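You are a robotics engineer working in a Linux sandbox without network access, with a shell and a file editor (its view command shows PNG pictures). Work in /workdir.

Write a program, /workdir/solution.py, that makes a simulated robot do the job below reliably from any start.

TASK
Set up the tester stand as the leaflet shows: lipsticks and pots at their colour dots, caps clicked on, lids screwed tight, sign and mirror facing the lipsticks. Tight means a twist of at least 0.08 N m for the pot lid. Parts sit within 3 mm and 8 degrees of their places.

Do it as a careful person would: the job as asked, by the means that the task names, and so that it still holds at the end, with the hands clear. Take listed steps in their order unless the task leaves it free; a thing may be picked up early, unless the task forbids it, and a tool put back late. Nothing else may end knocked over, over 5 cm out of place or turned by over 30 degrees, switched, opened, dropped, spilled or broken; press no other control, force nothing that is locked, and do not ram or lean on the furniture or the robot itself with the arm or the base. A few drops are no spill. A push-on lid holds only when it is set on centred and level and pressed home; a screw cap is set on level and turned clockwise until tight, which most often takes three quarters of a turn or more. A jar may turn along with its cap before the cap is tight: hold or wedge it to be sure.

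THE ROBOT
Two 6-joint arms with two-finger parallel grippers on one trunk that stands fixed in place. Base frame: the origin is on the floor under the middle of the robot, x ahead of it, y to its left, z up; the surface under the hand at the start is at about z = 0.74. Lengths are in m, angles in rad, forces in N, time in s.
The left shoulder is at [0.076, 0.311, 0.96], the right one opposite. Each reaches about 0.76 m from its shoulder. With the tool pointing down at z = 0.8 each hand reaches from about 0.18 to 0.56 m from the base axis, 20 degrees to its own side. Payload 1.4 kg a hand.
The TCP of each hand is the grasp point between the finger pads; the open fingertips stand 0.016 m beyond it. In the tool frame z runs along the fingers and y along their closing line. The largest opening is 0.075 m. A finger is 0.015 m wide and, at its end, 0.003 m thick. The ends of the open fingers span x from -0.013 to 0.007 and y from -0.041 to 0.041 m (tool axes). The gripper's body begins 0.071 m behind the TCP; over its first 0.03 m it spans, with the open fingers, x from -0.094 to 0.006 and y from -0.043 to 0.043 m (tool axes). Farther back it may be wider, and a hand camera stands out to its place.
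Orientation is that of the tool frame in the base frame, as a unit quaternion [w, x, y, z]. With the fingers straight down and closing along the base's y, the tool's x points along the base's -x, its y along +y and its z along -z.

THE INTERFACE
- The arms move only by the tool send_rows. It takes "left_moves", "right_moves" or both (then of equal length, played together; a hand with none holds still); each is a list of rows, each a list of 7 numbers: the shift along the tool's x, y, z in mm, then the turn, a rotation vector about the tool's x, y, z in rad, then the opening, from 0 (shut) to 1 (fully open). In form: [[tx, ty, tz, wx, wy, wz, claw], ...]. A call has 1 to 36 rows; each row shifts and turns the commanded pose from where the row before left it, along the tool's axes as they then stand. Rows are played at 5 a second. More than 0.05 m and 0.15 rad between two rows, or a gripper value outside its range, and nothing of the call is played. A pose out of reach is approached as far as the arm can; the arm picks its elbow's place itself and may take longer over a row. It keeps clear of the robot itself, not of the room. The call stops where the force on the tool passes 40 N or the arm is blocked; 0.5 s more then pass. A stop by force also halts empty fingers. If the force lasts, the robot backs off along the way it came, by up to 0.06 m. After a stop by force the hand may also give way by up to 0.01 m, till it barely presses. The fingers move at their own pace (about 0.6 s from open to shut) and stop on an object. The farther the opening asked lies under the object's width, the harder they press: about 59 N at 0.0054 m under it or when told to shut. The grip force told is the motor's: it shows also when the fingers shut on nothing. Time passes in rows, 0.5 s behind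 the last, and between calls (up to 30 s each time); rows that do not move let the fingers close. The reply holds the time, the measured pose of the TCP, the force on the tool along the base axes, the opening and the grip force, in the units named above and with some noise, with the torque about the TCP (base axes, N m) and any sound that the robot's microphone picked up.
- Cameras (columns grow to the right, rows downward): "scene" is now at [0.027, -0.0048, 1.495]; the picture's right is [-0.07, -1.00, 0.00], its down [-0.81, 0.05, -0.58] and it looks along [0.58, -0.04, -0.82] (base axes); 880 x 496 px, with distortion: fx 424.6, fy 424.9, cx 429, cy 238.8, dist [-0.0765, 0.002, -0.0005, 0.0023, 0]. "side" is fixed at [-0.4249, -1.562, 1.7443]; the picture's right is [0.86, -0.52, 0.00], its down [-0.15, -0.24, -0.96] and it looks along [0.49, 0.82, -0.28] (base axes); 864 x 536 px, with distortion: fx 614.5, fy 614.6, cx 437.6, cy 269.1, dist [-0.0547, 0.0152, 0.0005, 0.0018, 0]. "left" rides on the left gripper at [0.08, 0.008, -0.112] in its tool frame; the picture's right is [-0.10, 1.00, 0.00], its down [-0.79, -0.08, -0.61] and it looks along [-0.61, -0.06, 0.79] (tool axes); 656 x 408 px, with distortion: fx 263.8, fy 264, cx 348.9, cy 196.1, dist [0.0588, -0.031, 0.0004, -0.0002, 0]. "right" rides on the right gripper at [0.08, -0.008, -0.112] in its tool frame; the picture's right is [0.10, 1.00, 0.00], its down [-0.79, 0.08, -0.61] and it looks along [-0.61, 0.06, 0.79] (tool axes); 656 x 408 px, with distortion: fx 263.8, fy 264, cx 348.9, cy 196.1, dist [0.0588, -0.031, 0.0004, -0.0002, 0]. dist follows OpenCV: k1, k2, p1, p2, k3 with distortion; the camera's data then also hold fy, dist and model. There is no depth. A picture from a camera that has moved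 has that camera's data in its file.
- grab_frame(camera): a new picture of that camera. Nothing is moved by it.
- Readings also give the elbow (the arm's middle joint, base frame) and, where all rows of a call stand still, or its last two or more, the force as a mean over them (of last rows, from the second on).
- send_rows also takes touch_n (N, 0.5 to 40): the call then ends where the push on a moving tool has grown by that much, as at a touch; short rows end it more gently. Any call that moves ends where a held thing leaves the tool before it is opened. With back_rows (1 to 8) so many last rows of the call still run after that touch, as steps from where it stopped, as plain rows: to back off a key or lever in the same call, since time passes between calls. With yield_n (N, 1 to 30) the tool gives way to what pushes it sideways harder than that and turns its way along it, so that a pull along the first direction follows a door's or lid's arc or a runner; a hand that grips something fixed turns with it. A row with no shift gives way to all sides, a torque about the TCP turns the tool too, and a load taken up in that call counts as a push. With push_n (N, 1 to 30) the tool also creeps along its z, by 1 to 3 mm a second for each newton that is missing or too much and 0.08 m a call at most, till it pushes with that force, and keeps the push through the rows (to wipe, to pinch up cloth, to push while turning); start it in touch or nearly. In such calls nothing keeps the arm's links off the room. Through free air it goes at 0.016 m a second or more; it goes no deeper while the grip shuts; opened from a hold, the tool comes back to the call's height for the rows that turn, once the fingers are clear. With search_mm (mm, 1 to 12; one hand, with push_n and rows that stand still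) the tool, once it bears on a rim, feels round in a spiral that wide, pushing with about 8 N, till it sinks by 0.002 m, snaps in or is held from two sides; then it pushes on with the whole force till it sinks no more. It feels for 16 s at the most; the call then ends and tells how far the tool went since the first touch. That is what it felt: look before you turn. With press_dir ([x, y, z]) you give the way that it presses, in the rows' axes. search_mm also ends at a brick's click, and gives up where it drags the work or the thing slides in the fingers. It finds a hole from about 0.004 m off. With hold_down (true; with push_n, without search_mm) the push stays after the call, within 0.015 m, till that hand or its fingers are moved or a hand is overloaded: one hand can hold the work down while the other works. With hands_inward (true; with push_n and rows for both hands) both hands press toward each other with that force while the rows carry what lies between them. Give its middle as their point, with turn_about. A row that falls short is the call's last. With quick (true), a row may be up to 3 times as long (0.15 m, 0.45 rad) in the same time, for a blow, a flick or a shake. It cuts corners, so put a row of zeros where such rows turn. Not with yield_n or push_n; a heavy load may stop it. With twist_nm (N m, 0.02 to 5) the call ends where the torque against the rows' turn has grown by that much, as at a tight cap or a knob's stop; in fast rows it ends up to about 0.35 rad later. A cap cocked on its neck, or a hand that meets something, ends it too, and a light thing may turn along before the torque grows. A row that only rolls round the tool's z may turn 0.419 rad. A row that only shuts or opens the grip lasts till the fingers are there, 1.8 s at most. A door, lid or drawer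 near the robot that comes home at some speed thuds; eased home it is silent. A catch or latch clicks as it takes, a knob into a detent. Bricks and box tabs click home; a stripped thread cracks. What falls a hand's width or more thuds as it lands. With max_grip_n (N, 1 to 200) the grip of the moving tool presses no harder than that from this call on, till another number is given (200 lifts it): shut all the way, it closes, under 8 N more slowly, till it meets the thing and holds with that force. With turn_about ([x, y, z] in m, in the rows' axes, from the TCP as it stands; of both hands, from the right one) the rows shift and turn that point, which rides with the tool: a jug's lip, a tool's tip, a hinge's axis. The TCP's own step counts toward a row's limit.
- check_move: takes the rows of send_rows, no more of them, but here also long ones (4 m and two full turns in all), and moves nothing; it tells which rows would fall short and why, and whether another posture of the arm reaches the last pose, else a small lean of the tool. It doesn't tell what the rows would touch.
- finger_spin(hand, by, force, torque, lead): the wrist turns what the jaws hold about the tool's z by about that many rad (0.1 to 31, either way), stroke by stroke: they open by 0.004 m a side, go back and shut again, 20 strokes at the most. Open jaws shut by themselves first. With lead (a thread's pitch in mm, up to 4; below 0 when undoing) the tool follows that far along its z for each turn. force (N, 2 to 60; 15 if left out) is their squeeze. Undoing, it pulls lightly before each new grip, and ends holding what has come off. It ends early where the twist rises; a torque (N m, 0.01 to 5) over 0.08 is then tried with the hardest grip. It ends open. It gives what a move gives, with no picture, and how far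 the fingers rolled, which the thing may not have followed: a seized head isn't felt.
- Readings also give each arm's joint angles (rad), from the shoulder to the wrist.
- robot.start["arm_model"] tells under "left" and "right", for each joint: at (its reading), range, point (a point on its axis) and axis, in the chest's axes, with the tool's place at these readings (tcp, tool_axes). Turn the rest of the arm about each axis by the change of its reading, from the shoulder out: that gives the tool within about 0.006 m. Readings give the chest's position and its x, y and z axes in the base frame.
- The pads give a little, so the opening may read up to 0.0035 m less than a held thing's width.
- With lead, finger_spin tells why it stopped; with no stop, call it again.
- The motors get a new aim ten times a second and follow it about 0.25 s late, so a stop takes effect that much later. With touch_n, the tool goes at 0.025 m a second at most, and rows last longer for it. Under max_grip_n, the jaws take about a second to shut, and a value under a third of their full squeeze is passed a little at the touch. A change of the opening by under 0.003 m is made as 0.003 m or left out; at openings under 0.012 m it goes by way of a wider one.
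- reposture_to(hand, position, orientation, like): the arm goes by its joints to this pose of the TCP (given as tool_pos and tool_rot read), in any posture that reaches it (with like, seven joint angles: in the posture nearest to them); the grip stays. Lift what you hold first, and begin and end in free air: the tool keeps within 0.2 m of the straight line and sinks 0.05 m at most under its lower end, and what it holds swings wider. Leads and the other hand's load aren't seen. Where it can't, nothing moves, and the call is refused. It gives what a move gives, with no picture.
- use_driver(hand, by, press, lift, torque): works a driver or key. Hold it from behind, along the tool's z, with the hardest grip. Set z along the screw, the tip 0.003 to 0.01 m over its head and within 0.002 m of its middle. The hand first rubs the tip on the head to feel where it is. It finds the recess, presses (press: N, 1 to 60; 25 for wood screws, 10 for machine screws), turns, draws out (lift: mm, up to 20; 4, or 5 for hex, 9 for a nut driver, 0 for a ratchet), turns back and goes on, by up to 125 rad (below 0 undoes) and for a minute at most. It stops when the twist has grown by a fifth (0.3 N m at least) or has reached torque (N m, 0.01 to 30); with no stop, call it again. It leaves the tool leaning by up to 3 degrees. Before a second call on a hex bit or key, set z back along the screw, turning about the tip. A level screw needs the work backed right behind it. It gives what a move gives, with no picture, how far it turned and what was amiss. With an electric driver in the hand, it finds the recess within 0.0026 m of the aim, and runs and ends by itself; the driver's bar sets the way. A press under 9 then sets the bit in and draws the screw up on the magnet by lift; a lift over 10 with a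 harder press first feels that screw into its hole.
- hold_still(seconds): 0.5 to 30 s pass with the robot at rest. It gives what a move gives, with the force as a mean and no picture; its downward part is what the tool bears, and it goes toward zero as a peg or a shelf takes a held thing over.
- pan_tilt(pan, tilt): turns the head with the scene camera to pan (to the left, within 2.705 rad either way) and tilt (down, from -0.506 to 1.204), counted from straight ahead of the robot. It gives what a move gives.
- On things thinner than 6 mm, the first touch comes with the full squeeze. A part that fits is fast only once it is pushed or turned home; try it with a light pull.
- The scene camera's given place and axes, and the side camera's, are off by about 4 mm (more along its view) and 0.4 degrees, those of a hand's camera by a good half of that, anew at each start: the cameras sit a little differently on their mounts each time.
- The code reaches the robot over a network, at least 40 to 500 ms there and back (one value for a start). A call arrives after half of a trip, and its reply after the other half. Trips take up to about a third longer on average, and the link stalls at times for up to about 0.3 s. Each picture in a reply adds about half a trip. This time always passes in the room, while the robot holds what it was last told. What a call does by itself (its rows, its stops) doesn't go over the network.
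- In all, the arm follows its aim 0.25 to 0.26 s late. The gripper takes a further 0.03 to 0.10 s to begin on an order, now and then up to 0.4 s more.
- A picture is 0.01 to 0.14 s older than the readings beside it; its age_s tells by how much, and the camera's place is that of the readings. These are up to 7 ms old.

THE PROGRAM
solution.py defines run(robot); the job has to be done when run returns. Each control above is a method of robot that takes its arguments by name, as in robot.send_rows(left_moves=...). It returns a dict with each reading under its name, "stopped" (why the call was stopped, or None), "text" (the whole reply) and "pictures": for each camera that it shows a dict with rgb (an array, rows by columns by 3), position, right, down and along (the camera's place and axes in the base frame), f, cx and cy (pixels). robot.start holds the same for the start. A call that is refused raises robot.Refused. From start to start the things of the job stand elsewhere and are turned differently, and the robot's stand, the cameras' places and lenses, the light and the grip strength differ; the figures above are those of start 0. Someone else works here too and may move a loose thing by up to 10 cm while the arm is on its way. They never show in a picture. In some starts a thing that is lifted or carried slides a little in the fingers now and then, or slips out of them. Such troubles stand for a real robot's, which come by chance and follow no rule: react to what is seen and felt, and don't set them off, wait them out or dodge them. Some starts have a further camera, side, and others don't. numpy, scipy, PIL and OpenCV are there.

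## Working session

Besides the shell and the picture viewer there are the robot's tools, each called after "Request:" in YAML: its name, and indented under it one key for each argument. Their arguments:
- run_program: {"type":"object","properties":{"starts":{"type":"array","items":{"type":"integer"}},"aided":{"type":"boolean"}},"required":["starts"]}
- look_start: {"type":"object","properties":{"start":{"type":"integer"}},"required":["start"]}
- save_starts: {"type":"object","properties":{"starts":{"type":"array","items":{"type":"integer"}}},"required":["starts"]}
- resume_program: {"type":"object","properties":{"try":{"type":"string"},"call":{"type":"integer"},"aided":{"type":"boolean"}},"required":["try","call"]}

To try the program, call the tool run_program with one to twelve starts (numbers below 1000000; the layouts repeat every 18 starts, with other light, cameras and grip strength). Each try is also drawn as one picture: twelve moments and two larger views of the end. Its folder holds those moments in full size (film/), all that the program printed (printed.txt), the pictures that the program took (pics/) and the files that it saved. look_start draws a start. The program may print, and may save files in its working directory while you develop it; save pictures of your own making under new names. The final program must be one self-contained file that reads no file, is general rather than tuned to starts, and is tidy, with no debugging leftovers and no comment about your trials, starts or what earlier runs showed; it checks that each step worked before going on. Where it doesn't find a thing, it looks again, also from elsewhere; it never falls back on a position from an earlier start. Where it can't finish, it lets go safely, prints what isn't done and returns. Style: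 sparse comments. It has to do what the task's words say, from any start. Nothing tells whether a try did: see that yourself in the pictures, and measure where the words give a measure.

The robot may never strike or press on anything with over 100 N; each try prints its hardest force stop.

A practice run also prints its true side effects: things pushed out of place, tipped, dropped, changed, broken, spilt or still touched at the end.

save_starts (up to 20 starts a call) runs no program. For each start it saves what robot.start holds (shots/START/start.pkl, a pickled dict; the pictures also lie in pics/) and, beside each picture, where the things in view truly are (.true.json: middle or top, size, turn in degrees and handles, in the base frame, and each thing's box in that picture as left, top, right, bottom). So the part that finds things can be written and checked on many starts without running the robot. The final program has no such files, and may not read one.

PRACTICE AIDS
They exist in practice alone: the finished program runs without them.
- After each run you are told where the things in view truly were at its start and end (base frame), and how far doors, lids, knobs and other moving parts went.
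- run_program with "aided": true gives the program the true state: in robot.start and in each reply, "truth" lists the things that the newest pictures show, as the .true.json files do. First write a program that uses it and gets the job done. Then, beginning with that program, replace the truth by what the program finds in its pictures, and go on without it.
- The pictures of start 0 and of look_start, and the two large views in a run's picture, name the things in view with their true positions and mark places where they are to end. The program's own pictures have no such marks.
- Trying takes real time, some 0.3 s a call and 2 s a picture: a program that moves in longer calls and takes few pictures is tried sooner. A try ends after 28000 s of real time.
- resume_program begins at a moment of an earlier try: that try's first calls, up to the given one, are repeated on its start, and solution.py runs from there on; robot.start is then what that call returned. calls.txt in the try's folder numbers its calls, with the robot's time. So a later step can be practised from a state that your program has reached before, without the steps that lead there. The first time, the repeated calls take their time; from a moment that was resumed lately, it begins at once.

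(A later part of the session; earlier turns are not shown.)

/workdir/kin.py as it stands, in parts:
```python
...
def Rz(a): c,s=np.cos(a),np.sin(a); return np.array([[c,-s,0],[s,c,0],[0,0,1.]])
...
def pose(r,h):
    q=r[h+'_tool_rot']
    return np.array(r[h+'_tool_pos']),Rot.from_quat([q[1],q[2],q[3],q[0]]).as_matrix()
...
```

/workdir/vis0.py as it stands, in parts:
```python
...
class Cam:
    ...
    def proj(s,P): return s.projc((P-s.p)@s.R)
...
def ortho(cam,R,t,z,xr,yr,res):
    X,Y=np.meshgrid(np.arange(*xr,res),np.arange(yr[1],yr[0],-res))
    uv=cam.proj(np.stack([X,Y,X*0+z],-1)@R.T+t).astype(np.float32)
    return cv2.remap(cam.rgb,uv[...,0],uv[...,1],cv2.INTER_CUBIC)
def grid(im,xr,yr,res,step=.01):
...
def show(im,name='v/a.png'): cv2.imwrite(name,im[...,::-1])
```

View /workdir/v/a.png

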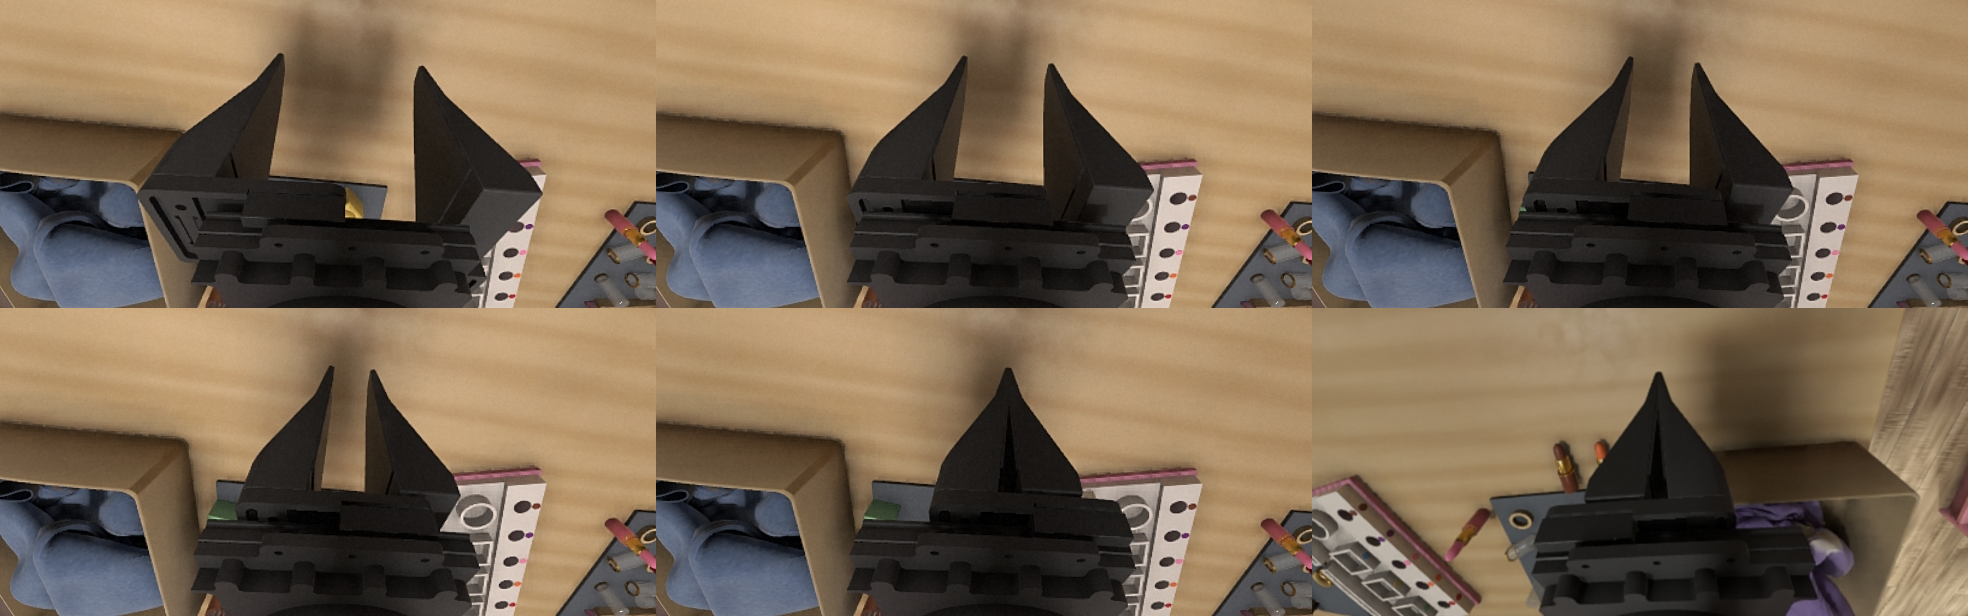

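View /workdir/v/b.png

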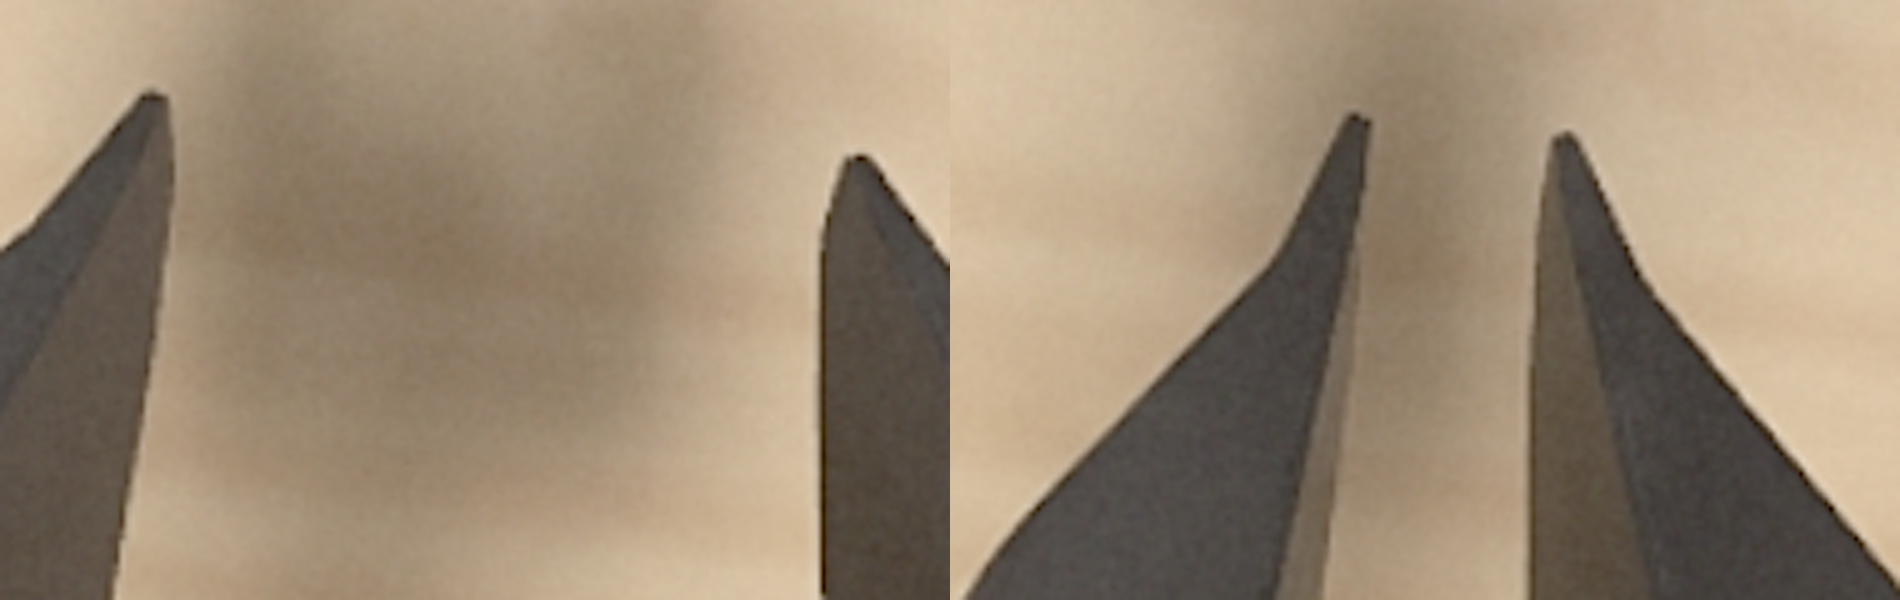

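```bash
cd /workdir; cat > fing.py <<'E'
from standfit import *
from scipy.optimize import least_squares
# silhouette points: x, outward thickness, z
W=[]
for s in range(18):
    d=pickle.load(open(f'shots/{s}/start.pkl','rb'))
    for h in ('left','right'):
        c=Cam(d['pictures'][h]);p,R=pose(d,h);c.p=R.T@(c.p-p);c.R=R.T@c.R;W.append((h,c))
for h in ('left','right'): print(h,np.mean([c.p for k,c in W if k==h],0),np.mean([c.R for k,c in W if k==h],0).T.round(4).tolist())
# outline in epipolar (tool y) slices: angle in the x-z plane, tan towards y
out=[]
for h,c in W:
    a=np.radians(np.arange(24,80,.1));b=np.arange(-.9,.9,.002)
    A,B=np.meshgrid(a,b,indexing='ij');P=c.p+np.stack([-np.sin(A),B,np.cos(A)],-1)*.1
    uv=c.proj(P).astype(np.float32);g=cv2.remap(c.rgb.astype(np.float32).mean(2),uv[...,0],uv[...,1],cv2.INTER_CUBIC)
    dark=g<.5*(np.median(g[:30,300:600])+32)
    n,l=cv2.connectedComponents(cv2.morphologyEx((g<62).astype(np.uint8),cv2.MORPH_OPEN,np.ones((3,3))));m=l==np.bincount(l[l>0]).argmax()
    T=[]
    for sl in (slice(200,450),slice(450,700)):
        i=np.flatnonzero(m[:,sl].any(1))[0];j=np.flatnonzero(m[i+3,sl]).mean()+sl.start;T.append((i,j))
    ang=np.radians(24+.1*(T[0][0]+T[1][0])/2);b0,b1=[-.9+.002*t[1] for t in T];r=.0775/(b1-b0)
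    tip=c.p+np.array([-np.sin(ang),(b0+b1)/2,np.cos(ang)])*r;out.append(tip)
    rows=[]
    for k in (3,10,20,40,60,80,100,140,180,220,260,300):
        row=[]
        for (i,j),sl in zip(T,(slice(0,450),slice(450,900))):
            js=np.flatnonzero(m[i+k,sl])+sl.start;jj=[x for x in np.split(js,np.flatnonzero(np.diff(js)>6)+1)];jj=max(jj,key=len);row+=[-.9+.002*jj[0],-.9+.002*jj[-1]]
        rows.append([row[2]-row[1],row[3]-row[0]])
    out[-1]=(tip,ang,np.array(rows))
tp=np.array([o[0] for o in out])*1000;print(np.median(tp,0),tp.std(0));print(tp.round(1)[:8])
ang=np.median([o[1] for o in out]);rows=np.median([o[2] for o in out],0)
for k,(bi,bo) in zip((3,10,20,40,60,80,100,140,180,220,260,300),rows):
    a=ang+np.radians(.1*k);r=.075/bi;print(k,'deg %.1f far inner edge x,z %.1f %.1f'%(np.degrees(a),(.08-r*np.sin(a))*1000,(-.112+r*np.cos(a))*1000),'outer tan %.3f'%(bo/2))
E
python3 fing.py; python3 -c "
from vis0 import *
import json
o=[]
for s in (10,3,14,17,2,9):
    d=pickle.load(open(f'shots/{s}/start.pkl','rb'));c=Cam(d['pictures']['scene'])
    t=[t for t in json.load(open(f'shots/{s}/pics/000_scene.true.json'))['things'] if 'sign' in t['name']][0]['centre']
    off=np.round((np.array(t)-[.655,.19,0])/.05)*.05
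    a=((-.68,.75),(.1,.98),.0015)
    o.append(grid(ortho(c,Rz(-np.pi/2),np.r_[off[:2],.74],.003,*a),*a,step=.05))
show(np.vstack([np.hstack(o[i:i+2]) for i in (0,2,4)]))
"
```

```text
left [ 0.0797  0.0078 -0.1112] [[-0.0974, 0.9952, 0.0001], [-0.787, -0.077, -0.6122], [-0.6093, -0.0597, 0.7907]]
right [ 0.0797 -0.0079 -0.1122] [[0.0973, 0.9953, -0.0], [-0.7869, 0.0769, -0.6123], [-0.6094, 0.0596, 0.7907]]Traceback (most recent call last):
  File "/workdir/fing.py", line 27, in <module>
    js=np.flatnonzero(m[i+k,sl])+sl.start;jj=[x for x in np.split(js,np.flatnonzero(np.diff(js)>6)+1)];jj=max(jj,key=len);row+=[-.9+.002*jj[0],-.9+.002*jj[-1]]
                                                                                                                                         ~~^^^
IndexError: index 0 is out of bounds for axis 0 with size 0
```

View /workdir/v/a.png

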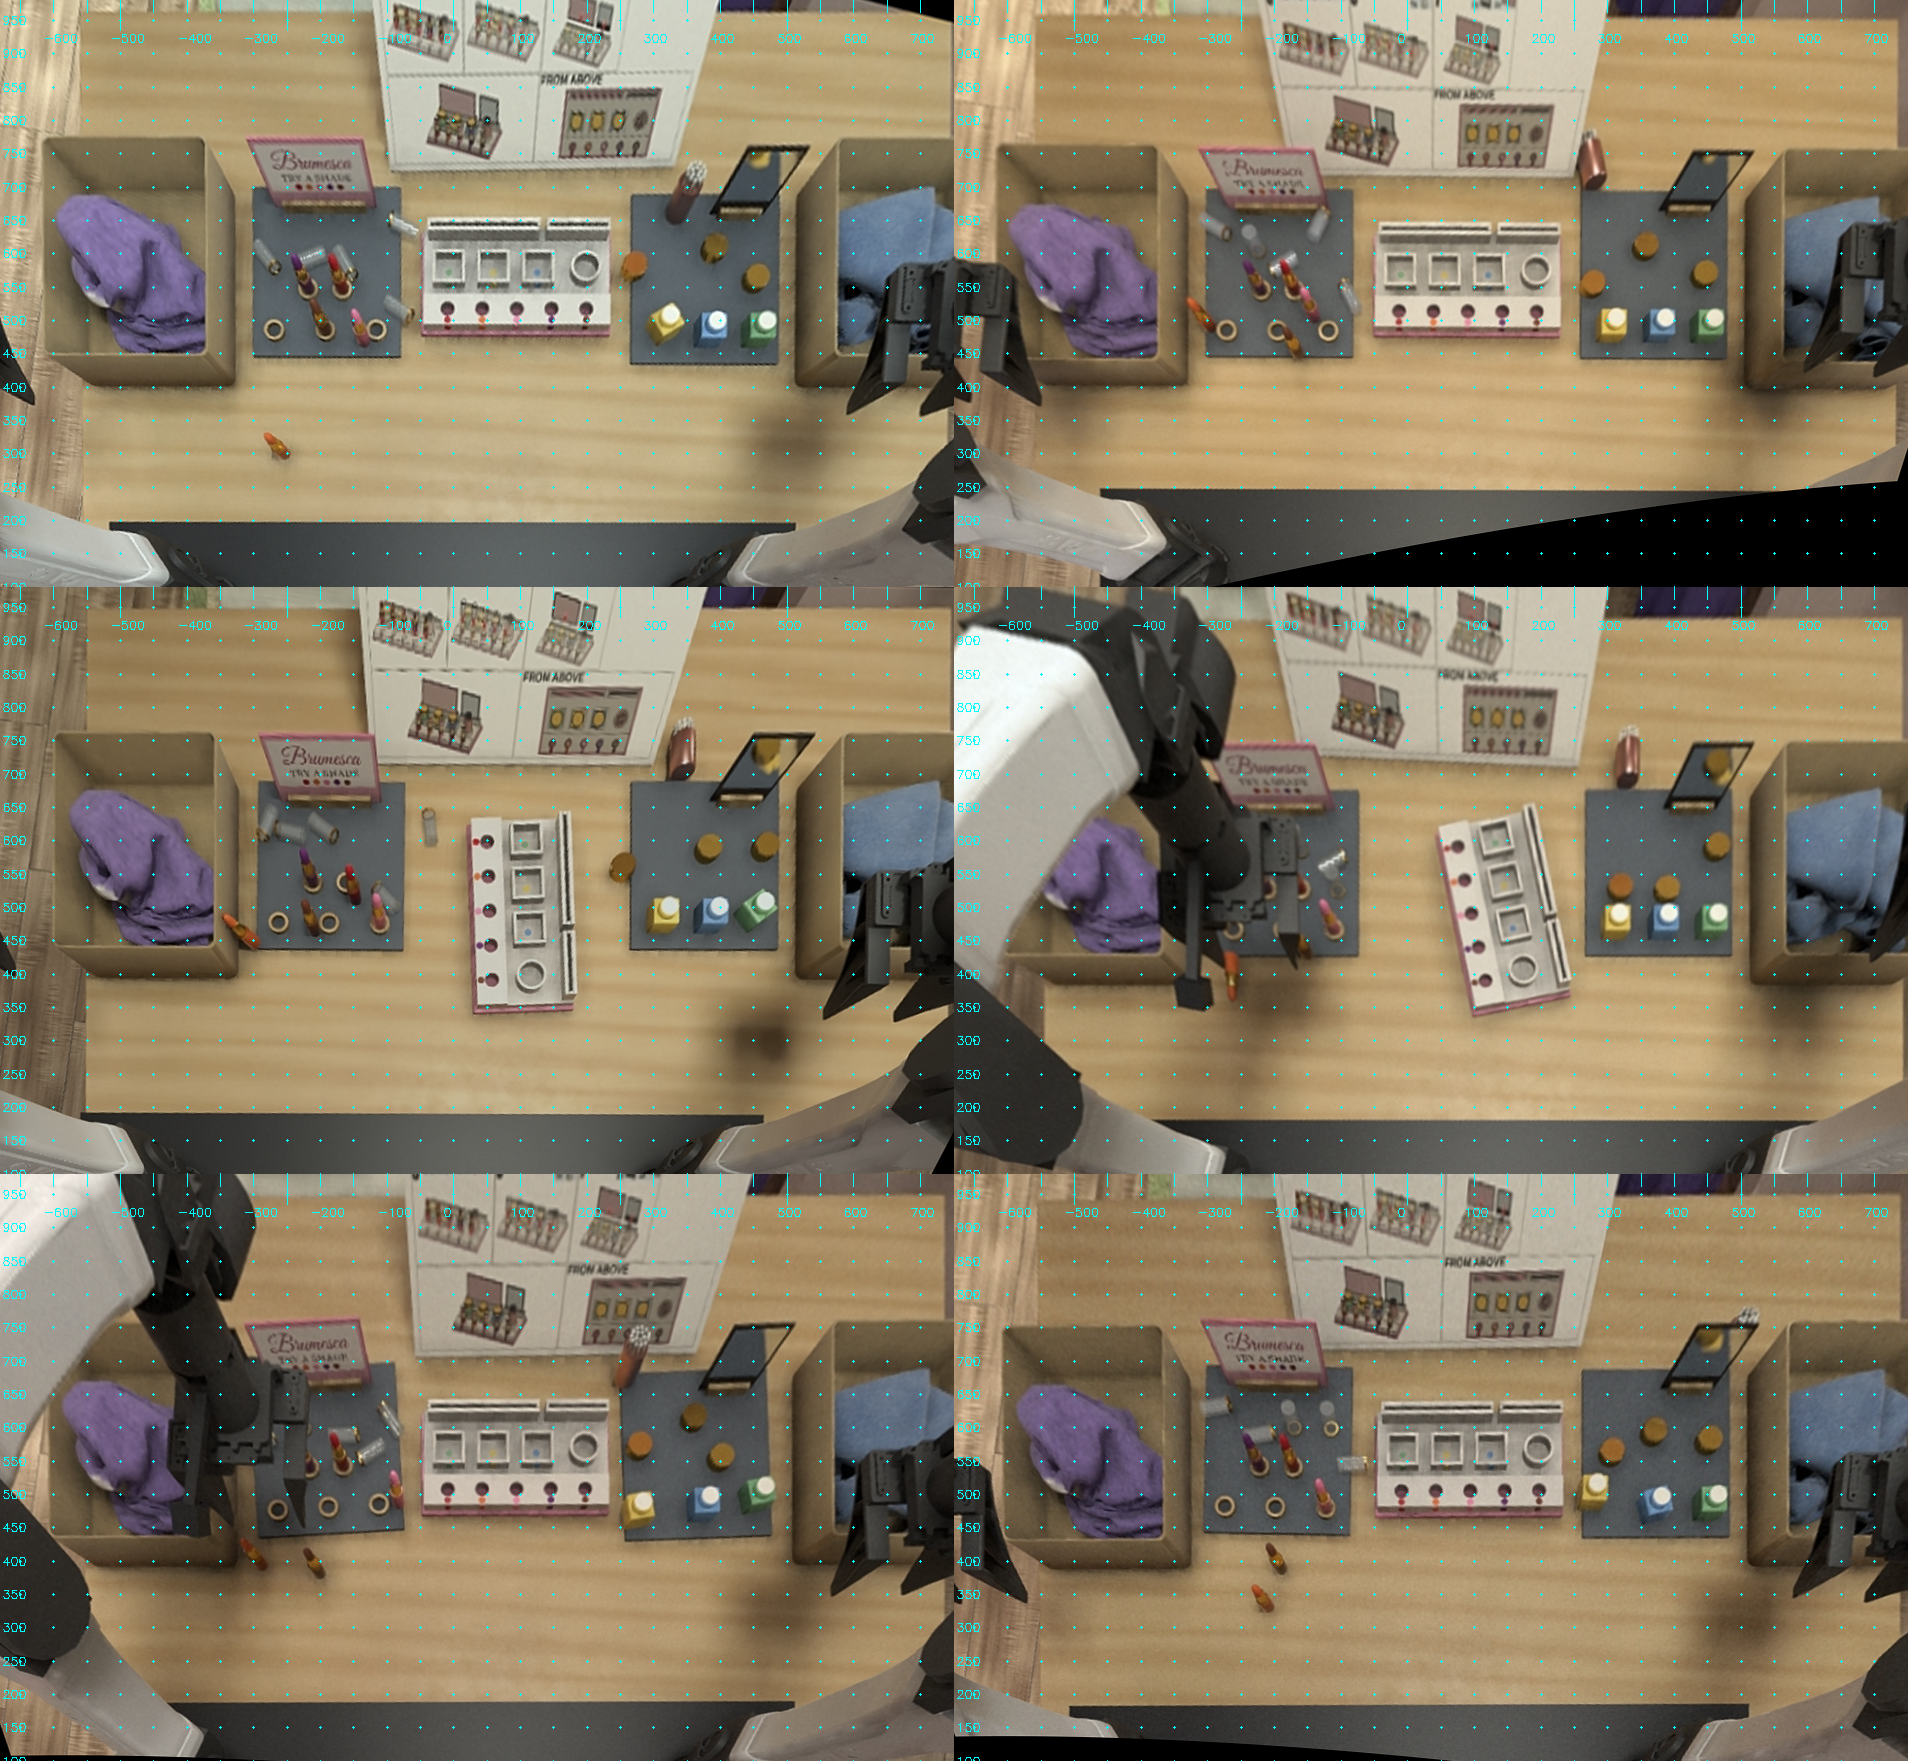

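```bash
cd /workdir; ls; cat kin.py explib.py; cat vis0.py; cat standfit.py
```

```text
armfit.py
armfit2.py
e1.py
e2.py
explib.py
fing.py
kin.py
kp.py
mont.py
pics
runs
shots
solution.py
standfit.pkl
standfit.py
standfit2.pkl
standfit2.py
start0
v
vis0.py
import numpy as np, pickle
from scipy.spatial.transform import Rotation as Rot
np.set_printoptions(precision=4,suppress=True,linewidth=170)
DOWN=np.array([[-1.,0,0],[0,1,0],[0,0,-1]])
def Rz(a): c,s=np.cos(a),np.sin(a); return np.array([[c,-s,0],[s,c,0],[0,0,1.]])
def Ry(a): c,s=np.cos(a),np.sin(a); return np.array([[c,0,s],[0,1.,0],[-s,0,c]])
def Rx(a): c,s=np.cos(a),np.sin(a); return np.array([[1.,0,0],[0,c,-s],[0,s,c]])
def ori(az,tilt,roll=0): return Rz(np.radians(az))@Ry(-np.radians(tilt))@DOWN@Rz(np.radians(roll))
TOOL=np.array([[0,0,1.],[0,1,0],[-1,0,0]])
SG={'left':-1,'right':1}
LO=np.array([-2.583,-1.5359,0.0349,-1.5359,0.0349,-2.0595]);HI=np.array([3.019,2.0595,3.0543,1.5359,3.1067,2.0595])
def fk(h,q,full=False):
    s=SG[h]
    p0=np.array([.06,-.3*s,.96]);R=Rz(s*q[0]);p1=p0+R@[.02,0,0]
    R=R@Ry(q[1]);p2=p1+R@[0,0,.264]
    R=R@Ry(q[2]-np.pi/2);p3=p2+R@[.245,0,.06]
    R=R@Ry(q[3]);p4=p3+R@[.074,0,0]
    R=R@Rz(-s*(q[4]-np.pi/2))@Rx(s*q[5])
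    p=p4+R@[.1663,0,-.044]
    return (p,R@TOOL,(p1,p2,p3,p4)) if full else (p,R@TOOL)
def ik(h,p,R):
    s=SG[h];z=R[:,2]
    W=p-.1663*z-.044*R[:,0]-[.06,-.3*s,.96]
    a=np.arctan2(W[1],W[0]);Rl=Rz(-a)@R@TOOL.T
    zl=Rl[:,0];pitch=np.arctan2(-zl[2],zl[0]);yaw=np.arcsin(np.clip(zl[1],-1,1))
    M=Rz(-yaw)@Ry(-pitch)@Rl;roll=np.arctan2(M[2,1],M[1,1])
    x=np.hypot(W[0],W[1])-.02-.074*np.cos(pitch);y=W[2]+.074*np.sin(pitch)
    L1=.264;L2=np.hypot(.245,.06);d=np.hypot(x,y)
    if d>L1+L2-1e-4: return None
    q1=np.pi/2-np.arctan2(y,x)-np.arccos((L1*L1+d*d-L2*L2)/(2*L1*d))
    q2=np.pi-np.arccos((L1*L1+L2*L2-d*d)/(2*L1*L2))+np.arctan2(.06,.245)
    return np.array([s*a,q1,q2,pitch-q1-q2+np.pi/2,np.pi/2-s*yaw,s*roll])
def pose(r,h):
    q=r[h+'_tool_rot']
    return np.array(r[h+'_tool_pos']),Rot.from_quat([q[1],q[2],q[3],q[0]]).as_matrix()
def jq(r,h): return np.delete(np.array(r[h+'_joint angles']),2)

import time
class X:
    def __init__(s,robot):
        s.robot=robot;s.log=[];s.pics=[];s.r=robot.start
        s.cmd={h:pose(robot.start,h) for h in ('left','right')};s.claw={'left':1,'right':1}
    def rows(s,h,path,claw=None,step=.03):
        if claw is not None: s.claw[h]=claw
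        rows=[];p0,R0=s.cmd[h]
        for p,R in path:
            p=np.array(p,float);w=Rot.from_matrix(R0.T@R).as_rotvec()
            n=max(1,int(np.ceil(max(np.linalg.norm(p-p0)/step,np.linalg.norm(w)/0.12))));Rc=R0
            for i in range(n):
                rows.append([float(x) for x in [*(Rc.T@(p-p0)/n*1000),*(w/n),s.claw[h]]]);Rc=Rc@Rot.from_rotvec(w/n).as_matrix()
            p0,R0=p,R
        s.cmd[h]=(p0,R0);return rows
    def path(s,h,path,claw=None,tag='',step=.03,**k):
        r=s.robot.send_rows(**{h+'_moves':s.rows(h,path,claw,step)},**k);s.r=r
        s.log.append(dict(h=h,cmd=s.cmd[h],tag=tag,r={k:v for k,v in r.items() if k!='pictures'}))
        if r['stopped']: print('STOP',tag,r['stopped'])
        return r
    def go(s,h,p,R,claw=None,tag='',**k): return s.path(h,[(p,R)],claw,tag,**k)
    def wait(s,h,t=.5,tag='wait'):
        r=s.robot.hold_still(seconds=t);s.r=r
        s.log.append(dict(h=h,cmd=s.cmd[h],tag=tag,r={k:v for k,v in r.items() if k!='pictures'}));return r
    def pic(s,c,tag=''):
        r=s.robot.grab_frame(camera=c)
        s.pics.append(dict(cam=c,tag=tag,pic=r['pictures'][c],r={k:v for k,v in s.r.items() if k!='pictures'},truth=r.get('truth'),cmd=dict(s.cmd)))
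    def save(s): pickle.dump((s.log,s.pics),open('log.pkl','wb'))
def run(robot):
    x=X(robot)
    try: main(robot,x)
    finally: x.save()
from kin import *
import cv2
class Cam:
    def __init__(s,pic):
        s.p=np.array(pic['position'],float);M=np.array([pic['right'],pic['down'],pic['along']],float).T
        u,_,v=np.linalg.svd(M);s.R=u@v;s.f=np.array([pic['f'],pic['fy']]);s.c=np.array([pic['cx'],pic['cy']]);s.d=np.array(pic['dist'],float);s.rgb=pic['rgb']
    def projc(s,Q):
        x=Q[...,0]/Q[...,2];y=Q[...,1]/Q[...,2];r=np.minimum(x*x+y*y,3.);k1,k2,p1,p2,_=s.d
        g=1+k1*r+k2*r*r
        return np.stack([x*g+2*p1*x*y+p2*(r+2*x*x),y*g+p1*(r+2*y*y)+2*p2*x*y],-1)*s.f+s.c
    def proj(s,P): return s.projc((P-s.p)@s.R)
    def ray(s,uv):
        K=np.array([[s.f[0],0,s.c[0]],[0,s.f[1],s.c[1]],[0,0,1]])
        n=cv2.undistortPointsIter(np.array(uv,float).reshape(-1,1,2),K,s.d,None,None,(3,30,1e-9))[:,0]
        return np.c_[n,np.ones(len(n))]@s.R.T
    def onz(s,uv,z):
        d=s.ray(uv);return s.p+d*((z-s.p[2])/d[:,2])[:,None]
def ortho(cam,R,t,z,xr,yr,res):
    X,Y=np.meshgrid(np.arange(*xr,res),np.arange(yr[1],yr[0],-res))
    uv=cam.proj(np.stack([X,Y,X*0+z],-1)@R.T+t).astype(np.float32)
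    return cv2.remap(cam.rgb,uv[...,0],uv[...,1],cv2.INTER_CUBIC)
def grid(im,xr,yr,res,step=.01):
    im=im.copy()
    for x in np.arange(np.ceil(xr[0]/step),xr[1]/step):
        u=int(round((x*step-xr[0])/res));cv2.line(im,(u,0),(u,12 if x%5 else 30),(0,255,255),1)
        if x%2==0: cv2.putText(im,'%d'%round(x*step*1000),(u-10,42),0,.4,(0,255,255),1)
        for y in np.arange(np.ceil(yr[0]/step),yr[1]/step): cv2.circle(im,(u,int(round((yr[1]-y*step)/res))),1,(0,255,255),-1)
    for y in np.arange(np.ceil(yr[0]/step),yr[1]/step):
        v=int(round((yr[1]-y*step)/res));cv2.putText(im,'%d'%round(y*step*1000),(2,v+4),0,.4,(0,255,255),1)
    return im
def show(im,name='v/a.png'): cv2.imwrite(name,im[...,::-1])
from vis0 import *
D0=dict(hy=-45,hr=10.5,hp=50,sz=26,sx=136,sy0=-68,sy1=-23,bz=10,dy=-60.5,dr=5,px0=-96,pp=64,py=14,pi=19,po=23,pz=26,fz=12,rx=100,ry=14,ri=18,ro=22,rz=26,
  a0=-128,a1=34,b0=44,b1=134,ky0=57,ky1=73,kz=40,sl0=62.5,sl1=67.5,ai0=-124,ai1=30,bi0=48,bi1=130,pdr=5,bx=140,by=75)
def model(D):
    g=type('g',(),D);E=[];B=[]
    def line(a,b,out,pol,n,tag):
        a,b=np.array(a,float),np.array(b,float);t=(np.arange(n)+.5)/n;t=.04+.92*t if n>4 else .15+.7*t
        E.append((a+t[:,None]*(b-a),np.tile((b-a)/np.linalg.norm(b-a),(n,1)),np.tile(out,(n,1)),np.full(n,pol),[tag]*n))
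    def rect(x0,x1,y0,y1,z,pol,nx,ny,tag):
        line((x0,y0,z),(x1,y0,z),(0,-1,0),pol,nx,tag+'f');line((x0,y1,z),(x1,y1,z),(0,1,0),pol,nx,tag+'b')
        line((x0,y0,z),(x0,y1,z),(-1,0,0),pol,ny,tag+'l');line((x1,y0,z),(x1,y1,z),(1,0,0),pol,ny,tag+'r')
    def circ(x,y,z,r,pol,n,tag):
        a=(np.arange(n)+.5)*2*np.pi/n;o=np.c_[np.cos(a),np.sin(a),0*a]
        E.append((o*r+[x,y,z],np.c_[-np.sin(a),np.cos(a),0*a],o,np.full(n,pol),[tag]*n))
    for i in range(5):
        circ((i-2)*g.hp,g.hy,g.sz,g.hr,1,20,'hole');circ((i-2)*g.hp,g.dy,g.sz,g.dr,1,10,'dot')
    rect(-g.sx,g.sx,g.sy0,g.sy1,g.sz,-1,50,10,'step');B.append(((-g.sx,g.sy0,0),(g.sx,g.sy1,g.sz)))
    rect(-g.bx,g.bx,-g.by,g.by,0,1,40,20,'foot');B.append(((-g.bx,-g.by,0),(g.bx,g.by,g.bz)))
    for i in range(3):
        x=g.px0+i*g.pp
        rect(x-g.pi,x+g.pi,g.py-g.pi,g.py+g.pi,g.pz,1,7,7,'pin');rect(x-g.po,x+g.po,g.py-g.po,g.py+g.po,g.pz,-1,7,7,'pout')
        circ(x,g.py,g.fz,g.pdr,1,10,'pdot')
        for (u0,u1,v0,v1) in ((-g.po,g.po,-g.po,-g.pi),(-g.po,g.po,g.pi,g.po),(-g.po,-g.pi,-g.po,g.po),(g.pi,g.po,-g.po,g.po)): B.append(((x+u0,g.py+v0,0),(x+u1,g.py+v1,g.pz)))
    circ(g.rx,g.ry,g.rz,g.ri,1,24,'rin');circ(g.rx,g.ry,g.rz,g.ro,-1,24,'rout')
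    for a,b,c,d,n in ((g.a0,g.a1,g.ai0,g.ai1,28),(g.b0,g.b1,g.bi0,g.bi1,14)):
        rect(a,b,g.ky0,g.ky1,g.kz,-1,n,4,'rail');rect(c,d,g.sl0,g.sl1,g.kz,1,n,2,'slot');B.append(((a,g.ky0,0),(b,g.ky1,g.kz)))
    P,T,O,pol=[np.concatenate([e[i] for e in E]) for i in range(4)]
    return P/1000,T,O,pol,np.concatenate([e[4] for e in E]),np.array(B)/1000
def hidden(P,c,B):
    d=c-P;d=np.where(np.abs(d)<1e-9,1e-9,d)
    t0=(B[None,:,0]+2e-4-P[:,None])/d[:,None];t1=(B[None,:,1]-2e-4-P[:,None])/d[:,None]
    a=np.minimum(t0,t1).max(2);b=np.maximum(t0,t1).min(2)
    return ((a<b)&(b>0)&(a<1)).any(1)
def gmask(pics):
    m=np.max([cv2.GaussianBlur(p['rgb'],(0,0),1).max(2) for p in pics],0)<105
    m=cv2.morphologyEx(m.astype(np.uint8),cv2.MORPH_CLOSE,np.ones((9,9)));return cv2.dilate(m,np.ones((11,11)))>0
def samp(im,uv):
    sh=uv.shape[:-1];uv=uv.reshape(-1,uv.shape[-2],2).astype(np.float32)
    return cv2.remap(im,uv[...,0],uv[...,1],cv2.INTER_CUBIC,borderMode=cv2.BORDER_REPLICATE).reshape(sh+im.shape[2:])
def setup(cam,M,R,t,mask):
    P,T,O,pol,tag,B=M;Pw=P@R.T+t;Q=(Pw-cam.p)@cam.R;uv=cam.proj(Pw)
    tt=cam.proj(Pw+T@R.T*1e-4)-uv;n=np.c_[tt[:,1],-tt[:,0]];n/=np.linalg.norm(n,axis=1)[:,None]
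    n*=(np.sign(((cam.proj(Pw+O@R.T*1e-4)-uv)*n).sum(1))*pol)[:,None]
    H,W=cam.rgb.shape[:2]
    ok=(Q[:,2]>.03)&(uv>4).all(1)&(uv<[W-5,H-5]).all(1)&~hidden(P,(cam.p-t)@R,B)&(np.abs(Q[:,:2]/Q[:,2:])<1.4).all(1)
    if mask is not None: ok[ok]=~mask[uv[ok,1].astype(int),uv[ok,0].astype(int)]
    return np.flatnonzero(ok),uv[ok],n[ok]
def move(cam,x,piv):
    import copy;c=copy.copy(cam);dR=Rot.from_rotvec(cam.R@x[3:]).as_matrix();c.R=dR@cam.R;c.p=piv+dR@(cam.p-piv)+cam.R@x[:3];return c
def measure(G,uv,n,k):
    o=np.arange(-k-1,k+1.01,.5);pr=samp(G,uv[:,None]+o[None,:,None]*n[:,None]);g=(pr[:,2:]-pr[:,:-2]);o=o[1:-1]
    pk=(g[:,1:-1]>=g[:,2:])&(g[:,1:-1]>=g[:,:-2]);sc=np.where(pk,np.sqrt(np.maximum(g[:,1:-1],0))*np.exp(-.5*(o[1:-1]/k)**2),0)
    i=sc.argmax(1)+1;r=np.arange(len(i));a,b,c=g[r,i-1],g[r,i],g[r,i+1]
    return o[i]+.25*(a-c)/np.minimum(a-2*b+c,-1e-6),np.where(sc.max(1)>0,b,0)
def fit(cam,M,R,t,mask,coarse=True):
    G=cv2.GaussianBlur(cam.rgb.astype(np.float32).mean(2),(0,0),.6)
    if coarse:
        L=cv2.GaussianBlur(np.log(G+20),(0,0),1.3);gx,gy=cv2.Sobel(L,5,1,0),cv2.Sobel(L,5,0,1);mg=np.hypot(gx,gy)+.25;gx/=mg;gy/=mg
        if mask is not None: gx[mask]=0;gy[mask]=0
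        gx,gy=[np.pad(a,60) for a in (gx,gy)];best=(-1e9,)
        for roll in np.radians([-6,-4,-2,0,2,4,6]):
          for dz in (-.008,0,.008):
            c=move(cam,np.r_[0,0,dz,0,0,roll],cam.p);i,uv,n=setup(c,M,R,t,None);S=np.zeros((81,81),np.float32)
            for (u,v),m in zip(uv.round().astype(int)[::2]+20,n[::2]): S+=gx[v:v+81,u:u+81]*m[0]+gy[v:v+81,u:u+81]*m[1]
            j=np.unravel_index(S.argmax(),S.shape)
            if S.max()>best[0]: best=(S.max(),c,i,uv+[j[1]-40,j[0]-40])
        _,cam,i,goal=best;Pw=M[0][i]@R.T+t
        for _ in range(3):
            u=cam.proj(Pw);J=np.stack([(move(cam,e*1e-5,cam.p).proj(Pw)-u).ravel()/1e-5 for e in np.eye(6)],1)
            cam=move(cam,np.linalg.solve(J.T@J+np.diag([1e6]*3+[0]*3),J.T@(goal-u).ravel()),cam.p)
    for k in ((6,5,4,3,3,2,2,1.5,1.5) if coarse else (2,1.5,1.5)):
        i,uv,n=setup(cam,M,R,t,mask);d,g=measure(G,uv,n,k);Pw=M[0][i]@R.T+t
        J=np.stack([((move(cam,e*1e-5,cam.p).proj(Pw)-uv)*n).sum(1)/1e-5 for e in np.eye(6)],1);x=np.zeros(6)
        for _ in range(5):
            w=np.clip((g-2)/15,0,1)/(1+((d-J@x)/(k/4))**2)**2;x=np.linalg.solve(J.T@(J*w[:,None])+np.diag([1e4]*3+[1e2]*3),J.T@(w*d))
        cam=move(cam,x,cam.p)
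    return cam,i,uv+d[:,None]*n,n,w,d-J@x
def draw(cam,M,R,t,mask,z=2):
    im=cv2.resize(cam.rgb,None,fx=z,fy=z,interpolation=cv2.INTER_CUBIC);i,uv,n=setup(cam,M,R,t,mask)
    for u in uv: cv2.circle(im,tuple(((u+.5)*z-.5).round().astype(int)),1,(0,255,0),-1)
    return im
if __name__=='__main__':
    V=[];M=model(D0)
    for s in (10,6,9,13):
        log,pics=pickle.load(open(f'runs/004_start{s}/log.pkl','rb'));st=pics[-1]['truth'][0];R=Rz(np.radians(st['yaw']));t=np.r_[st['centre'][:2],.74]
        for h in ('left','right'):
            ps=[p for p in pics if p['cam']==h];mask=gmask([p['pic'] for p in ps])
            for p in ps:
                c0=Cam(p['pic']);c,i,uv,n,w,r=fit(c0,M,R,t,mask);V.append(dict(s=s,h=h,c0=c0,c=c,R=R,t=t,mask=mask,r=p['r'],cmd=p['cmd'],q=w.mean(),n=len(i)))
            print(s,h,np.round([v['q'] for v in V[-26:]],2))
    D=dict(D0);keys=[k for k in D if k not in ('bx','by','bz')]
    for it in range(7):
        M=model(D);dM=[(model({**D,k:D[k]+.01})[0]-M[0]) for k in keys];H=np.eye(len(keys))*.05;b=np.zeros(len(keys));qs=[]
        for v in V:
            if v['q']<.17: continue
            c,i,uv,n,w,r=fit(v['c'],M,v['R'],v['t'],v['mask'],it in (2,4));v['c']=c;v['q']=w.mean();qs.append(w.mean());Pw=M[0][i]@v['R'].T+v['t'];u=c.proj(Pw)
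            if it<2: w=1/(1+(r/1.)**2)
            Jc=np.stack([((move(c,e*1e-5,c.p).proj(Pw)-u)*n).sum(1)/1e-5 for e in np.eye(6)],1)
            Jd=np.stack([((c.proj(Pw+m[i]@v['R'].T)-u)*n).sum(1)/.01 for m in dM],1)
            Jd=Jd-Jc@np.linalg.solve(Jc.T@(Jc*w[:,None]),Jc.T@(Jd*w[:,None]));H+=Jd.T@(Jd*w[:,None]);b+=Jd.T@(w*r)
        for k,x in zip(keys,np.linalg.solve(H,b)): D[k]+=x*(1.5 if it<5 else 1)
        print(it,len(qs),np.mean(qs).round(3))
    print({k:round(float(v),2) for k,v in D.items()})
    pickle.dump((D,V),open('standfit.pkl','wb'));M=model(D)
    show(np.vstack([draw(v['c'],M,v['R'],v['t'],v['mask'],3)[:650] for v in (V[26*7+11],V[26*3+4])]))
```

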